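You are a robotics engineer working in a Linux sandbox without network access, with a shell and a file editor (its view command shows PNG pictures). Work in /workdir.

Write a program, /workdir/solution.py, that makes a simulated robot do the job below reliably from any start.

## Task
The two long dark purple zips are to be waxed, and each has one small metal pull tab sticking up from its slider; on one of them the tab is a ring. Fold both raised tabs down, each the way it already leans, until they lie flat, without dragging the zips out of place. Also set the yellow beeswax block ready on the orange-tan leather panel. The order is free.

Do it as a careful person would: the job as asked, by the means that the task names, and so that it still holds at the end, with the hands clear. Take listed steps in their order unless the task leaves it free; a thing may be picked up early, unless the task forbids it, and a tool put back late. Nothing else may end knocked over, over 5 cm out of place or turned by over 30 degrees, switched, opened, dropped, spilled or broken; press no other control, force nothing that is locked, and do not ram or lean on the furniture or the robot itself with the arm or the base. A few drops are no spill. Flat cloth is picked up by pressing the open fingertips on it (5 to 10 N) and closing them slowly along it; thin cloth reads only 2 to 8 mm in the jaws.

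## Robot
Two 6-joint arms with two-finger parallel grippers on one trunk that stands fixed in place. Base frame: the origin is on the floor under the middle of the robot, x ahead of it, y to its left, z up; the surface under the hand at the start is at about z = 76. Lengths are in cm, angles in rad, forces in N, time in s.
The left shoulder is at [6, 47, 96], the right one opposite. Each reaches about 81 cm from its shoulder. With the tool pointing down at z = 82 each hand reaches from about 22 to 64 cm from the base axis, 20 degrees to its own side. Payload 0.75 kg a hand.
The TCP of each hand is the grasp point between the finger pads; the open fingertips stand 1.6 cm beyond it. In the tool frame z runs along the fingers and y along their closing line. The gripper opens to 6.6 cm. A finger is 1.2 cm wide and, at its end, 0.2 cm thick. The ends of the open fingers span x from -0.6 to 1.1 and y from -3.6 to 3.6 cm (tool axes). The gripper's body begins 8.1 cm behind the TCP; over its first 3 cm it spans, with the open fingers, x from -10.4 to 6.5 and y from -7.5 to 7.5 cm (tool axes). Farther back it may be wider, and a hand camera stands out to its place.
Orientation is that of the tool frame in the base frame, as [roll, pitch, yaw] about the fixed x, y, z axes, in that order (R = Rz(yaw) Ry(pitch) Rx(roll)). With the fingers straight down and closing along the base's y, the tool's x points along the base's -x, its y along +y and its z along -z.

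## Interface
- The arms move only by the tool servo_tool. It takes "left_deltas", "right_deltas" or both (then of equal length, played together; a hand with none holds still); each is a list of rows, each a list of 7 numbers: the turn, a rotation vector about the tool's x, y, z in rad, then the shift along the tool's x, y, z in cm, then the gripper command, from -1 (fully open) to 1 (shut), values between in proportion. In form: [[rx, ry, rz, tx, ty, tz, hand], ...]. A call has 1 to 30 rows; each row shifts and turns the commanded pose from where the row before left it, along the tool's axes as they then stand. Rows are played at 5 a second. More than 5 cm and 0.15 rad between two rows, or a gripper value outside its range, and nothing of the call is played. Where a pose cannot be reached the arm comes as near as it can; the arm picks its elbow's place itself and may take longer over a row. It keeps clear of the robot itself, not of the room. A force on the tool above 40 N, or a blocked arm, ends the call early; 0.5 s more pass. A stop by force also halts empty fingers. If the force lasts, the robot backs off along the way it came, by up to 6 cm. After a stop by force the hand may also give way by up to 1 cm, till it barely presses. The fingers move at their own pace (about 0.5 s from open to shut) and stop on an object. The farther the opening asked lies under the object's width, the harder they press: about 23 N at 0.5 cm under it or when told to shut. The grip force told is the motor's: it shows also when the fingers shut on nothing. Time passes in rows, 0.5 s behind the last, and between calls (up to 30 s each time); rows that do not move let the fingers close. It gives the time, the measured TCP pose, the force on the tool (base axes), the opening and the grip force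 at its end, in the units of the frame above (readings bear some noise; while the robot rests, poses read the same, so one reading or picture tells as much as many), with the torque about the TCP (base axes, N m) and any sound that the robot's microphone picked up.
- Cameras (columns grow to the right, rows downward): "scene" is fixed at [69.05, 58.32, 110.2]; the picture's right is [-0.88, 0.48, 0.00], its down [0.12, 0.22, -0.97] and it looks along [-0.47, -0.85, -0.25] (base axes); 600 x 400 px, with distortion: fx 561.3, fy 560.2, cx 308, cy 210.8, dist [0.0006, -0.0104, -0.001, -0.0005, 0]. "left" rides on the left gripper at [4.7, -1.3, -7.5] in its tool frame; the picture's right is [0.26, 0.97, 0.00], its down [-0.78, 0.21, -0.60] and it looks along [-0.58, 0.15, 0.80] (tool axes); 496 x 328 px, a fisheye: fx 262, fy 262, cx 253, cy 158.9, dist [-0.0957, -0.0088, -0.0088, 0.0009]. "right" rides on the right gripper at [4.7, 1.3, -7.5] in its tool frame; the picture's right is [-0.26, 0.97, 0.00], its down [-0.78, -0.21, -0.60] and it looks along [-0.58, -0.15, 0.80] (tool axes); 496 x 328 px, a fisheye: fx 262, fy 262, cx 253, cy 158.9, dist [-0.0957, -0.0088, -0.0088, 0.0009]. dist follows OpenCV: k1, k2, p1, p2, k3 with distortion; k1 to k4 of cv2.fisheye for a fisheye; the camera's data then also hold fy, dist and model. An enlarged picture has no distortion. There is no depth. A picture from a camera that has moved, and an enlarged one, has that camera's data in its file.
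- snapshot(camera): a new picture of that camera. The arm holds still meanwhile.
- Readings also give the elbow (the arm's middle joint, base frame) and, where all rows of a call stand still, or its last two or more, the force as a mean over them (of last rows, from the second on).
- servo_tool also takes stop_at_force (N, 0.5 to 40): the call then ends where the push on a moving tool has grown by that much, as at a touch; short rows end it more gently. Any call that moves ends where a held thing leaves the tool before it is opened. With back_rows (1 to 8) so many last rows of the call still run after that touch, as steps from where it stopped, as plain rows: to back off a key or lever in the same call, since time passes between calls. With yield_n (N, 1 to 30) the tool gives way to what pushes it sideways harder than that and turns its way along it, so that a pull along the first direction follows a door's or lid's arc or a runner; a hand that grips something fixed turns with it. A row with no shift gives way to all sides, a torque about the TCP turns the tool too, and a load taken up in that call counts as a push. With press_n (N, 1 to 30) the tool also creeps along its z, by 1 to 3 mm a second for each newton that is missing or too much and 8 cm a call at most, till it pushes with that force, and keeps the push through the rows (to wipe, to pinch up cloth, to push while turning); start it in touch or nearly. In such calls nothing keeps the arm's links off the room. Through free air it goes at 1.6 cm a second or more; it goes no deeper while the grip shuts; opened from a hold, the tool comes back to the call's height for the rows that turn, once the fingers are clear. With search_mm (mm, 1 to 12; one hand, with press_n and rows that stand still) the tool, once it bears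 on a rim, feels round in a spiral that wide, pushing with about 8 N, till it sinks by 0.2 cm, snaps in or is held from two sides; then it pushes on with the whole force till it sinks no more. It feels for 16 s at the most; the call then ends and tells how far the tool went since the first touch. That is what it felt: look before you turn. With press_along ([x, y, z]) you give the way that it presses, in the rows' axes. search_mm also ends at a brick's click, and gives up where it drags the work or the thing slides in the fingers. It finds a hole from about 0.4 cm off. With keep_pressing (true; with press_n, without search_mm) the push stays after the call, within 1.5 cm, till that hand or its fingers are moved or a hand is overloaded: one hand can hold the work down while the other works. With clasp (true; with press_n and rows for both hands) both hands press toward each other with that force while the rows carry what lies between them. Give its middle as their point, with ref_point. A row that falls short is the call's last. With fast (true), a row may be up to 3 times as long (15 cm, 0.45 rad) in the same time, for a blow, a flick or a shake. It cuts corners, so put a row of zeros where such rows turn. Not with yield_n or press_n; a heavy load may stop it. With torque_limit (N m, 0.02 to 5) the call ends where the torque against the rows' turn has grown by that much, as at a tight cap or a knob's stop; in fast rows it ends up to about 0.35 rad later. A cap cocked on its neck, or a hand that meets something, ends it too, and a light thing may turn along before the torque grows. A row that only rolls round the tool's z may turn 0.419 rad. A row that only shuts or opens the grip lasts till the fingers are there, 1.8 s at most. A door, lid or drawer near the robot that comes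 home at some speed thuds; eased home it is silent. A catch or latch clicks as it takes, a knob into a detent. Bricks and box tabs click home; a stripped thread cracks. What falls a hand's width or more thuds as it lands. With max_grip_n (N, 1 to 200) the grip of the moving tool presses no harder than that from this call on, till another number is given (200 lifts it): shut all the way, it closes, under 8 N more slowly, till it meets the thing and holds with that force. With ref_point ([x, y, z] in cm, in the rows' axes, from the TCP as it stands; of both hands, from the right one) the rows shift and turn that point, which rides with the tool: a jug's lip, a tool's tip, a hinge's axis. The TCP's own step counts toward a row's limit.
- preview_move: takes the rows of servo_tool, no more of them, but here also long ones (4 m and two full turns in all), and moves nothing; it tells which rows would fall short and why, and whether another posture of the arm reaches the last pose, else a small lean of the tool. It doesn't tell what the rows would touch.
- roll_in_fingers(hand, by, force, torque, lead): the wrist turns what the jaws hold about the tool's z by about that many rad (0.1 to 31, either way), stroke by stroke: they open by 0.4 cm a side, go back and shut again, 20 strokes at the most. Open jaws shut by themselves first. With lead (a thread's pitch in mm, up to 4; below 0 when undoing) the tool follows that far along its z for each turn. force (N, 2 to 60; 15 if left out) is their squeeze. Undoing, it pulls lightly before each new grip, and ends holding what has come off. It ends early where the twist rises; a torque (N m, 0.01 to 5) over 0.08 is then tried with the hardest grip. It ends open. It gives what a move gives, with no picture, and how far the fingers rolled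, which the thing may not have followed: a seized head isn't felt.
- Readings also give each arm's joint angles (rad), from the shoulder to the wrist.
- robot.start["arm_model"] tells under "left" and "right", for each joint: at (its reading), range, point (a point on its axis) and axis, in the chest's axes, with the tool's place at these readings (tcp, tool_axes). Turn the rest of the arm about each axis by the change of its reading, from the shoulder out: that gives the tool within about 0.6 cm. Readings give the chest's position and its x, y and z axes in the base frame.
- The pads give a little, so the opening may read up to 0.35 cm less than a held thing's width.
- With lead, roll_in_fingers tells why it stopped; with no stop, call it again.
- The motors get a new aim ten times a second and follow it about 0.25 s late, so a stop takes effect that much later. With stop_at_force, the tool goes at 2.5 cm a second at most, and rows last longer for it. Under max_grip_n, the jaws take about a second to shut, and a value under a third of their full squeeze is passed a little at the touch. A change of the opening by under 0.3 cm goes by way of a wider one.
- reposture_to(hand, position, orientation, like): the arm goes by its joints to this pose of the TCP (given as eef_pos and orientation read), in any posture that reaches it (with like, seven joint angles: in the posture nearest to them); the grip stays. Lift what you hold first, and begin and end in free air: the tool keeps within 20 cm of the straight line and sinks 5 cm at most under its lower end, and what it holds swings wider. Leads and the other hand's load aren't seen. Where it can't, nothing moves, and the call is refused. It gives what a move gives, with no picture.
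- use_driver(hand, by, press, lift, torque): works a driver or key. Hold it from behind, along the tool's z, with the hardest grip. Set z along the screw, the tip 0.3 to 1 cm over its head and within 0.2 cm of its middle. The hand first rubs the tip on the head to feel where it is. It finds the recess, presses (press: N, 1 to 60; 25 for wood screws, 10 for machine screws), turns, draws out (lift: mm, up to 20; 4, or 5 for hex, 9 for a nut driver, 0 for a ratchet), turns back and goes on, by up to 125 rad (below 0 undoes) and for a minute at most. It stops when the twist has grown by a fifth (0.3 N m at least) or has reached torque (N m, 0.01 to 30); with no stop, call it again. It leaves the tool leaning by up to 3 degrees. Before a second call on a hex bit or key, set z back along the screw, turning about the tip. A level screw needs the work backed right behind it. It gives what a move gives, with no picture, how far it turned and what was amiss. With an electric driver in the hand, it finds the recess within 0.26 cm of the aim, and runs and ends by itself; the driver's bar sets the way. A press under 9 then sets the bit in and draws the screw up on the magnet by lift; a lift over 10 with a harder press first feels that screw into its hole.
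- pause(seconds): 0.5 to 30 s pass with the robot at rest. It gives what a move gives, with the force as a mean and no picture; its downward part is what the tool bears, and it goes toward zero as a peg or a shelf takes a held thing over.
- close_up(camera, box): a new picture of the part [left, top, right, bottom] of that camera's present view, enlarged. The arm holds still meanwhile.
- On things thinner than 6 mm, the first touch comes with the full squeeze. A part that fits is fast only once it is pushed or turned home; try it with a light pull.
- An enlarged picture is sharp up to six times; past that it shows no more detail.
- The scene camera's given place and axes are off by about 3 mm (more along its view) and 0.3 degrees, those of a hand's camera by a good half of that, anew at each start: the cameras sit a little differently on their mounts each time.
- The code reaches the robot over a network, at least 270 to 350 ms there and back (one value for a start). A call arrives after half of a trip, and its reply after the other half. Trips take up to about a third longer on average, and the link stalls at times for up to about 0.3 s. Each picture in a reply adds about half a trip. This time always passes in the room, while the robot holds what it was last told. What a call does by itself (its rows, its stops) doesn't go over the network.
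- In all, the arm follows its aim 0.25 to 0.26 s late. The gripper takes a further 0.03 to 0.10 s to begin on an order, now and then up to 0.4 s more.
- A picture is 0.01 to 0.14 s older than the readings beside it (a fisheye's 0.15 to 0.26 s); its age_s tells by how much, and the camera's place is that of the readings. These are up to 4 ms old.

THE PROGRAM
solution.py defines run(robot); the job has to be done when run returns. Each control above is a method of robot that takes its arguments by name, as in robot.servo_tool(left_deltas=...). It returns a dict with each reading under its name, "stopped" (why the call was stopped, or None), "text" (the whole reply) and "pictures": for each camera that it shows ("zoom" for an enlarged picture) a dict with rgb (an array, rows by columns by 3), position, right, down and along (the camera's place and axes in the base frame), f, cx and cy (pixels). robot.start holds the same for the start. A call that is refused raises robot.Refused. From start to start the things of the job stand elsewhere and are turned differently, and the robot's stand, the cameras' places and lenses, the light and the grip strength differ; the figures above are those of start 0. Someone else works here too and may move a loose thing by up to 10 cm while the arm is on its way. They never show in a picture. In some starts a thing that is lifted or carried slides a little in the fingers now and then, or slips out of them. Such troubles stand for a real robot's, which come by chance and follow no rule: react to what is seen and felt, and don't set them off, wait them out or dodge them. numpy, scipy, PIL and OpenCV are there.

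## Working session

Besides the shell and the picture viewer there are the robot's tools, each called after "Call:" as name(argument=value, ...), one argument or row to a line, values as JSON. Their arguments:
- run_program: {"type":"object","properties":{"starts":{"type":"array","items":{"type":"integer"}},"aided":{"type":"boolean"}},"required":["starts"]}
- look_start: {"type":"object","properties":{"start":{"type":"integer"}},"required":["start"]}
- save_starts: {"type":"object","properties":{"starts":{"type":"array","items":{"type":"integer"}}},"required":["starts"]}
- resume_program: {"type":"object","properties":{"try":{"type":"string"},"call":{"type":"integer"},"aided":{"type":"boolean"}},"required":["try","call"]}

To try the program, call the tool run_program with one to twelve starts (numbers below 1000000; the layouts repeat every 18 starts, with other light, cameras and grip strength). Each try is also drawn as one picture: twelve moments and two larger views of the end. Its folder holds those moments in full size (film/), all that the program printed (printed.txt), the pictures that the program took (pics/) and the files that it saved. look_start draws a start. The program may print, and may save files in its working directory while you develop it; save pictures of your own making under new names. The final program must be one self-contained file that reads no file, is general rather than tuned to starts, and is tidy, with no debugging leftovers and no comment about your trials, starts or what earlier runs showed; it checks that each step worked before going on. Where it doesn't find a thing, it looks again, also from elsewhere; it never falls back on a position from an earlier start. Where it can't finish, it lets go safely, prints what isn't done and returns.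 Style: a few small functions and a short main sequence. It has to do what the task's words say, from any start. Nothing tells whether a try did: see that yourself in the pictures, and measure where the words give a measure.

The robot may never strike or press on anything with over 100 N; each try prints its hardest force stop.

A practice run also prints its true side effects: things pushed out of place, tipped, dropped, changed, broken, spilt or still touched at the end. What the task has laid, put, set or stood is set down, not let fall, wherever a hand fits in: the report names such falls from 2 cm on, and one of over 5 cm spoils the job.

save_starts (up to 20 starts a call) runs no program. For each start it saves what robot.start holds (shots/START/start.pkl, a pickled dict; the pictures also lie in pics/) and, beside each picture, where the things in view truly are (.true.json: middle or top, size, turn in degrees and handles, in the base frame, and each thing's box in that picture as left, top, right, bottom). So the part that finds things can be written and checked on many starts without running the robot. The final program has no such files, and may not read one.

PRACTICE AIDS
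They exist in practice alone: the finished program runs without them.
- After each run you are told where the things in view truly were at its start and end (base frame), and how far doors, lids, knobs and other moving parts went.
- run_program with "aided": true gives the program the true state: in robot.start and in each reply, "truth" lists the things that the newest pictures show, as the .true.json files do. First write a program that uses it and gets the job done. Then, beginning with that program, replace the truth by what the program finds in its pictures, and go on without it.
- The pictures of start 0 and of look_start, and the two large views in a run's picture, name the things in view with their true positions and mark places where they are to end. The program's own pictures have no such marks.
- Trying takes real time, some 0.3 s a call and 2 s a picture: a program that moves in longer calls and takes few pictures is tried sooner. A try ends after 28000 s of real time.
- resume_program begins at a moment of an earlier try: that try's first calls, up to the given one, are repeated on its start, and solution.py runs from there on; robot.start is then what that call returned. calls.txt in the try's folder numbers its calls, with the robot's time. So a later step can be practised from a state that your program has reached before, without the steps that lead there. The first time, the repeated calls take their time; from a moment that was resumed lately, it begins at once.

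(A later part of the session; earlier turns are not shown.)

View /workdir/runs/025_start1022/film.png

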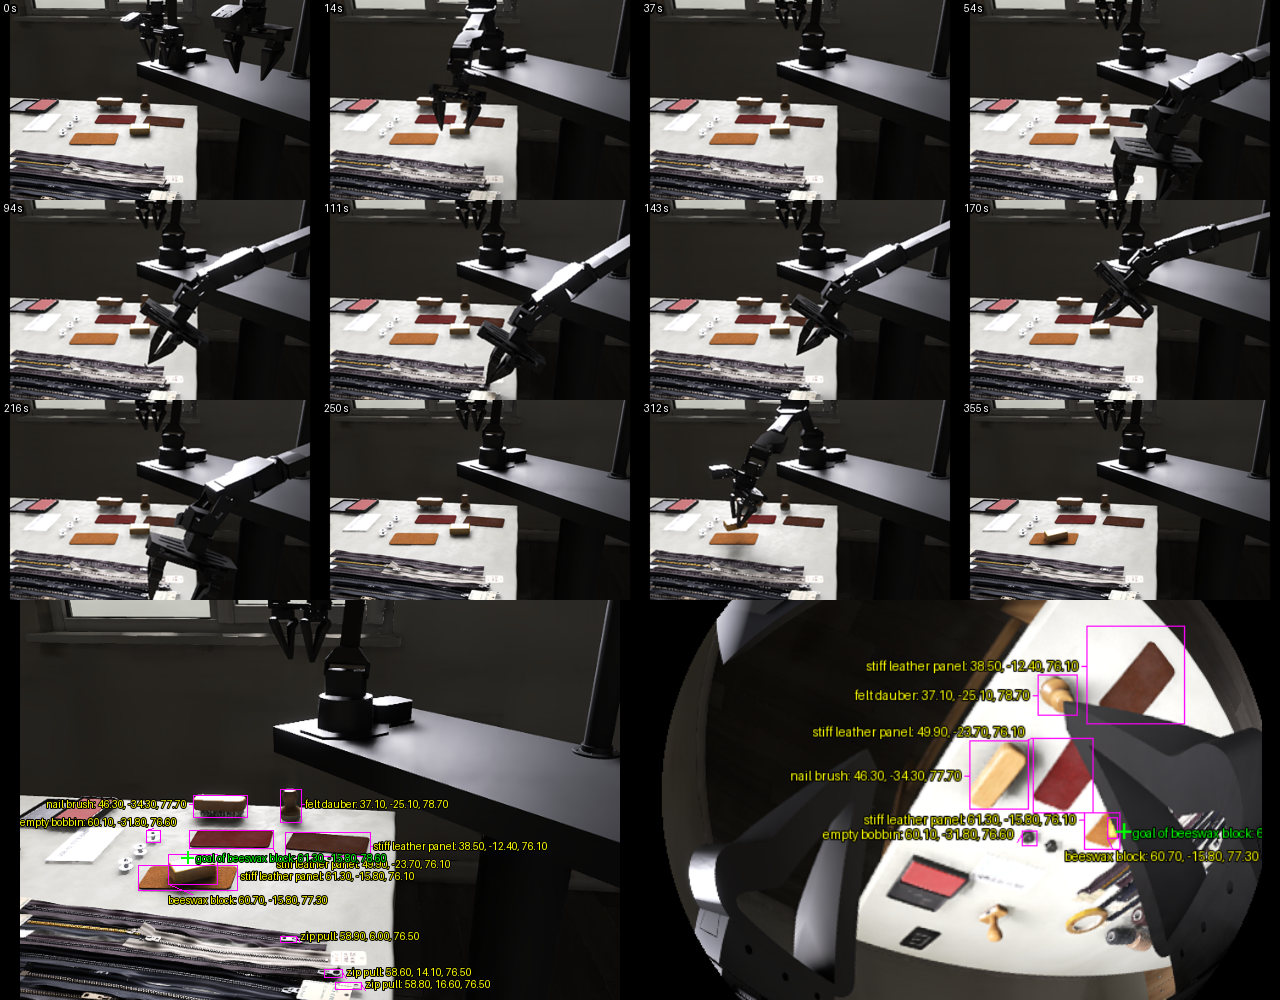

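View /workdir/runs/025_start1025/film.png

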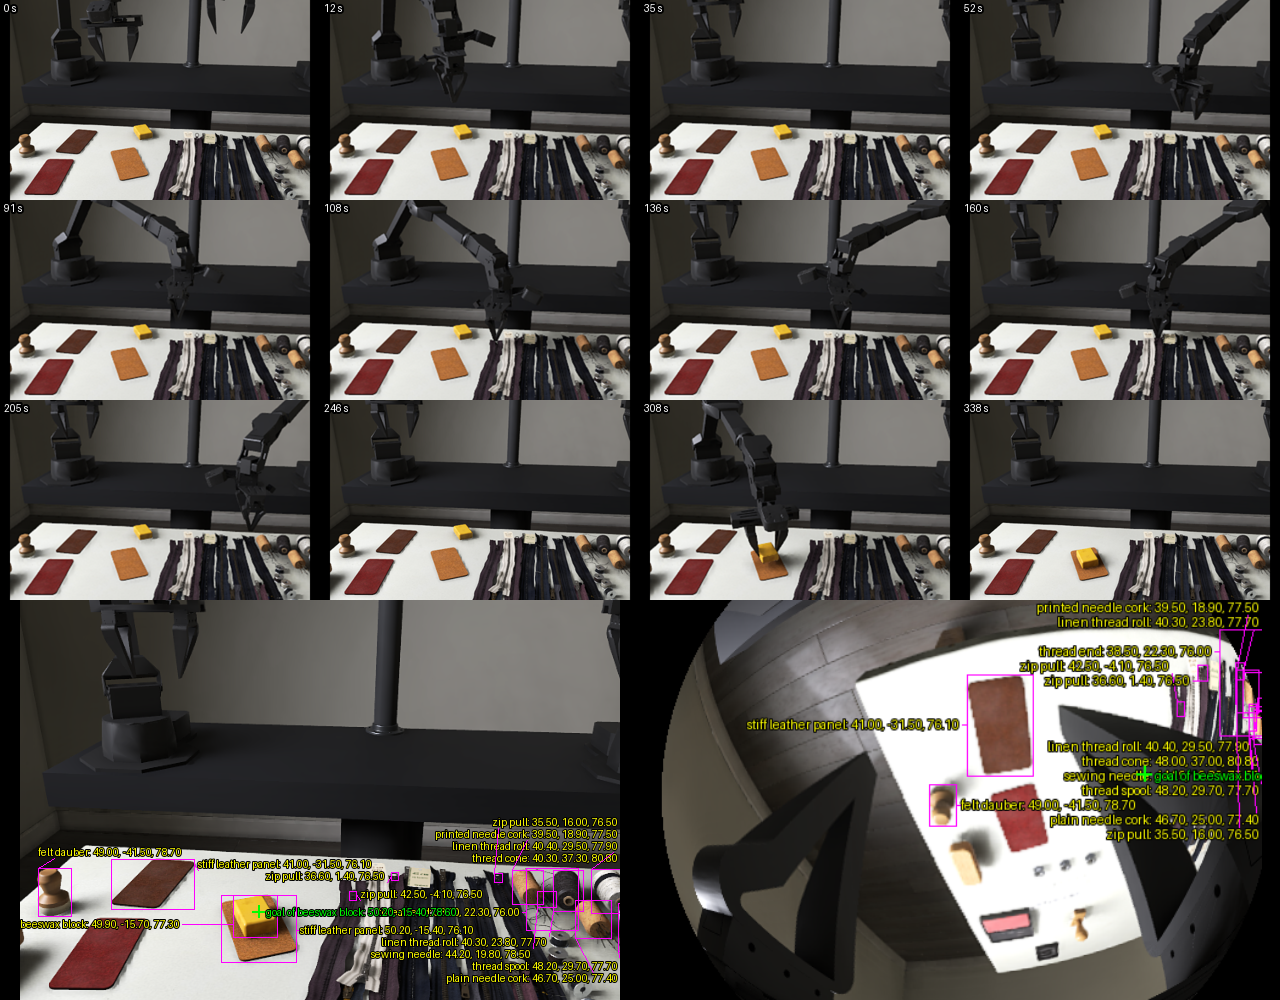

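```bash
cd /workdir && md5sum solution.py && for d in runs/022_* runs/023_* runs/025_*; do echo "== $d"; cat $d/printed.txt; done
```

```text
e76dece0433d4308acd1dff1d5d3359d  solution.py
== runs/022_start1008
Done: folding the two tabs flat.
Done: setting the beeswax on the panel.
== runs/022_start1009
Done: folding the two tabs flat.
Looking again: the left arm was stopped: stopped in row 1 (left hand): the held thing left the tool; the commanded pose is now the measured one.
Done: setting the beeswax on the panel.
== runs/022_start1010
Done: folding the two tabs flat.
Done: setting the beeswax on the panel.
== runs/022_start1011
Done: folding the two tabs flat.
Done: setting the beeswax on the panel.
== runs/022_start1012
Done: folding the two tabs flat.
Done: setting the beeswax on the panel.
== runs/022_start1013
Done: folding the two tabs flat.
Done: setting the beeswax on the panel.
== runs/023_start1014
Done: folding the two tabs flat.
Done: setting the beeswax on the panel.
== runs/023_start1015
Done: folding the two tabs flat.
Looking again: the right arm was stopped: stopped in row 1 (right hand): the held thing left the tool; the commanded pose is now the measured one.
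Looking again: the right arm was stopped: stopped in row 1 (right hand): the held thing left the tool; the commanded pose is now the measured one.
Done: setting the beeswax on the panel.
== runs/023_start1016
Done: folding the two tabs flat.
Done: setting the beeswax on the panel.
== runs/023_start1017
Done: folding the two tabs flat.
Done: setting the beeswax on the panel.
== runs/023_start1018
Done: folding the two tabs flat.
Done: setting the beeswax on the panel.
== runs/023_start1019
Done: folding the two tabs flat.
Done: setting the beeswax on the panel.
== runs/025_start1020
Done: folding the two tabs flat.
Done: setting the beeswax on the panel.
== runs/025_start1021
Done: folding the two tabs flat.
Done: setting the beeswax on the panel.
== runs/025_start1022
Done: folding the two tabs flat.
Done: setting the beeswax on the panel.
== runs/025_start1023
Done: folding the two tabs flat.
Done: setting the beeswax on the panel.
== runs/025_start1024
Done: folding the two tabs flat.
Done: setting the beeswax on the panel.
== runs/025_start1025
Done: folding the two tabs flat.
Done: setting the beeswax on the panel.
```

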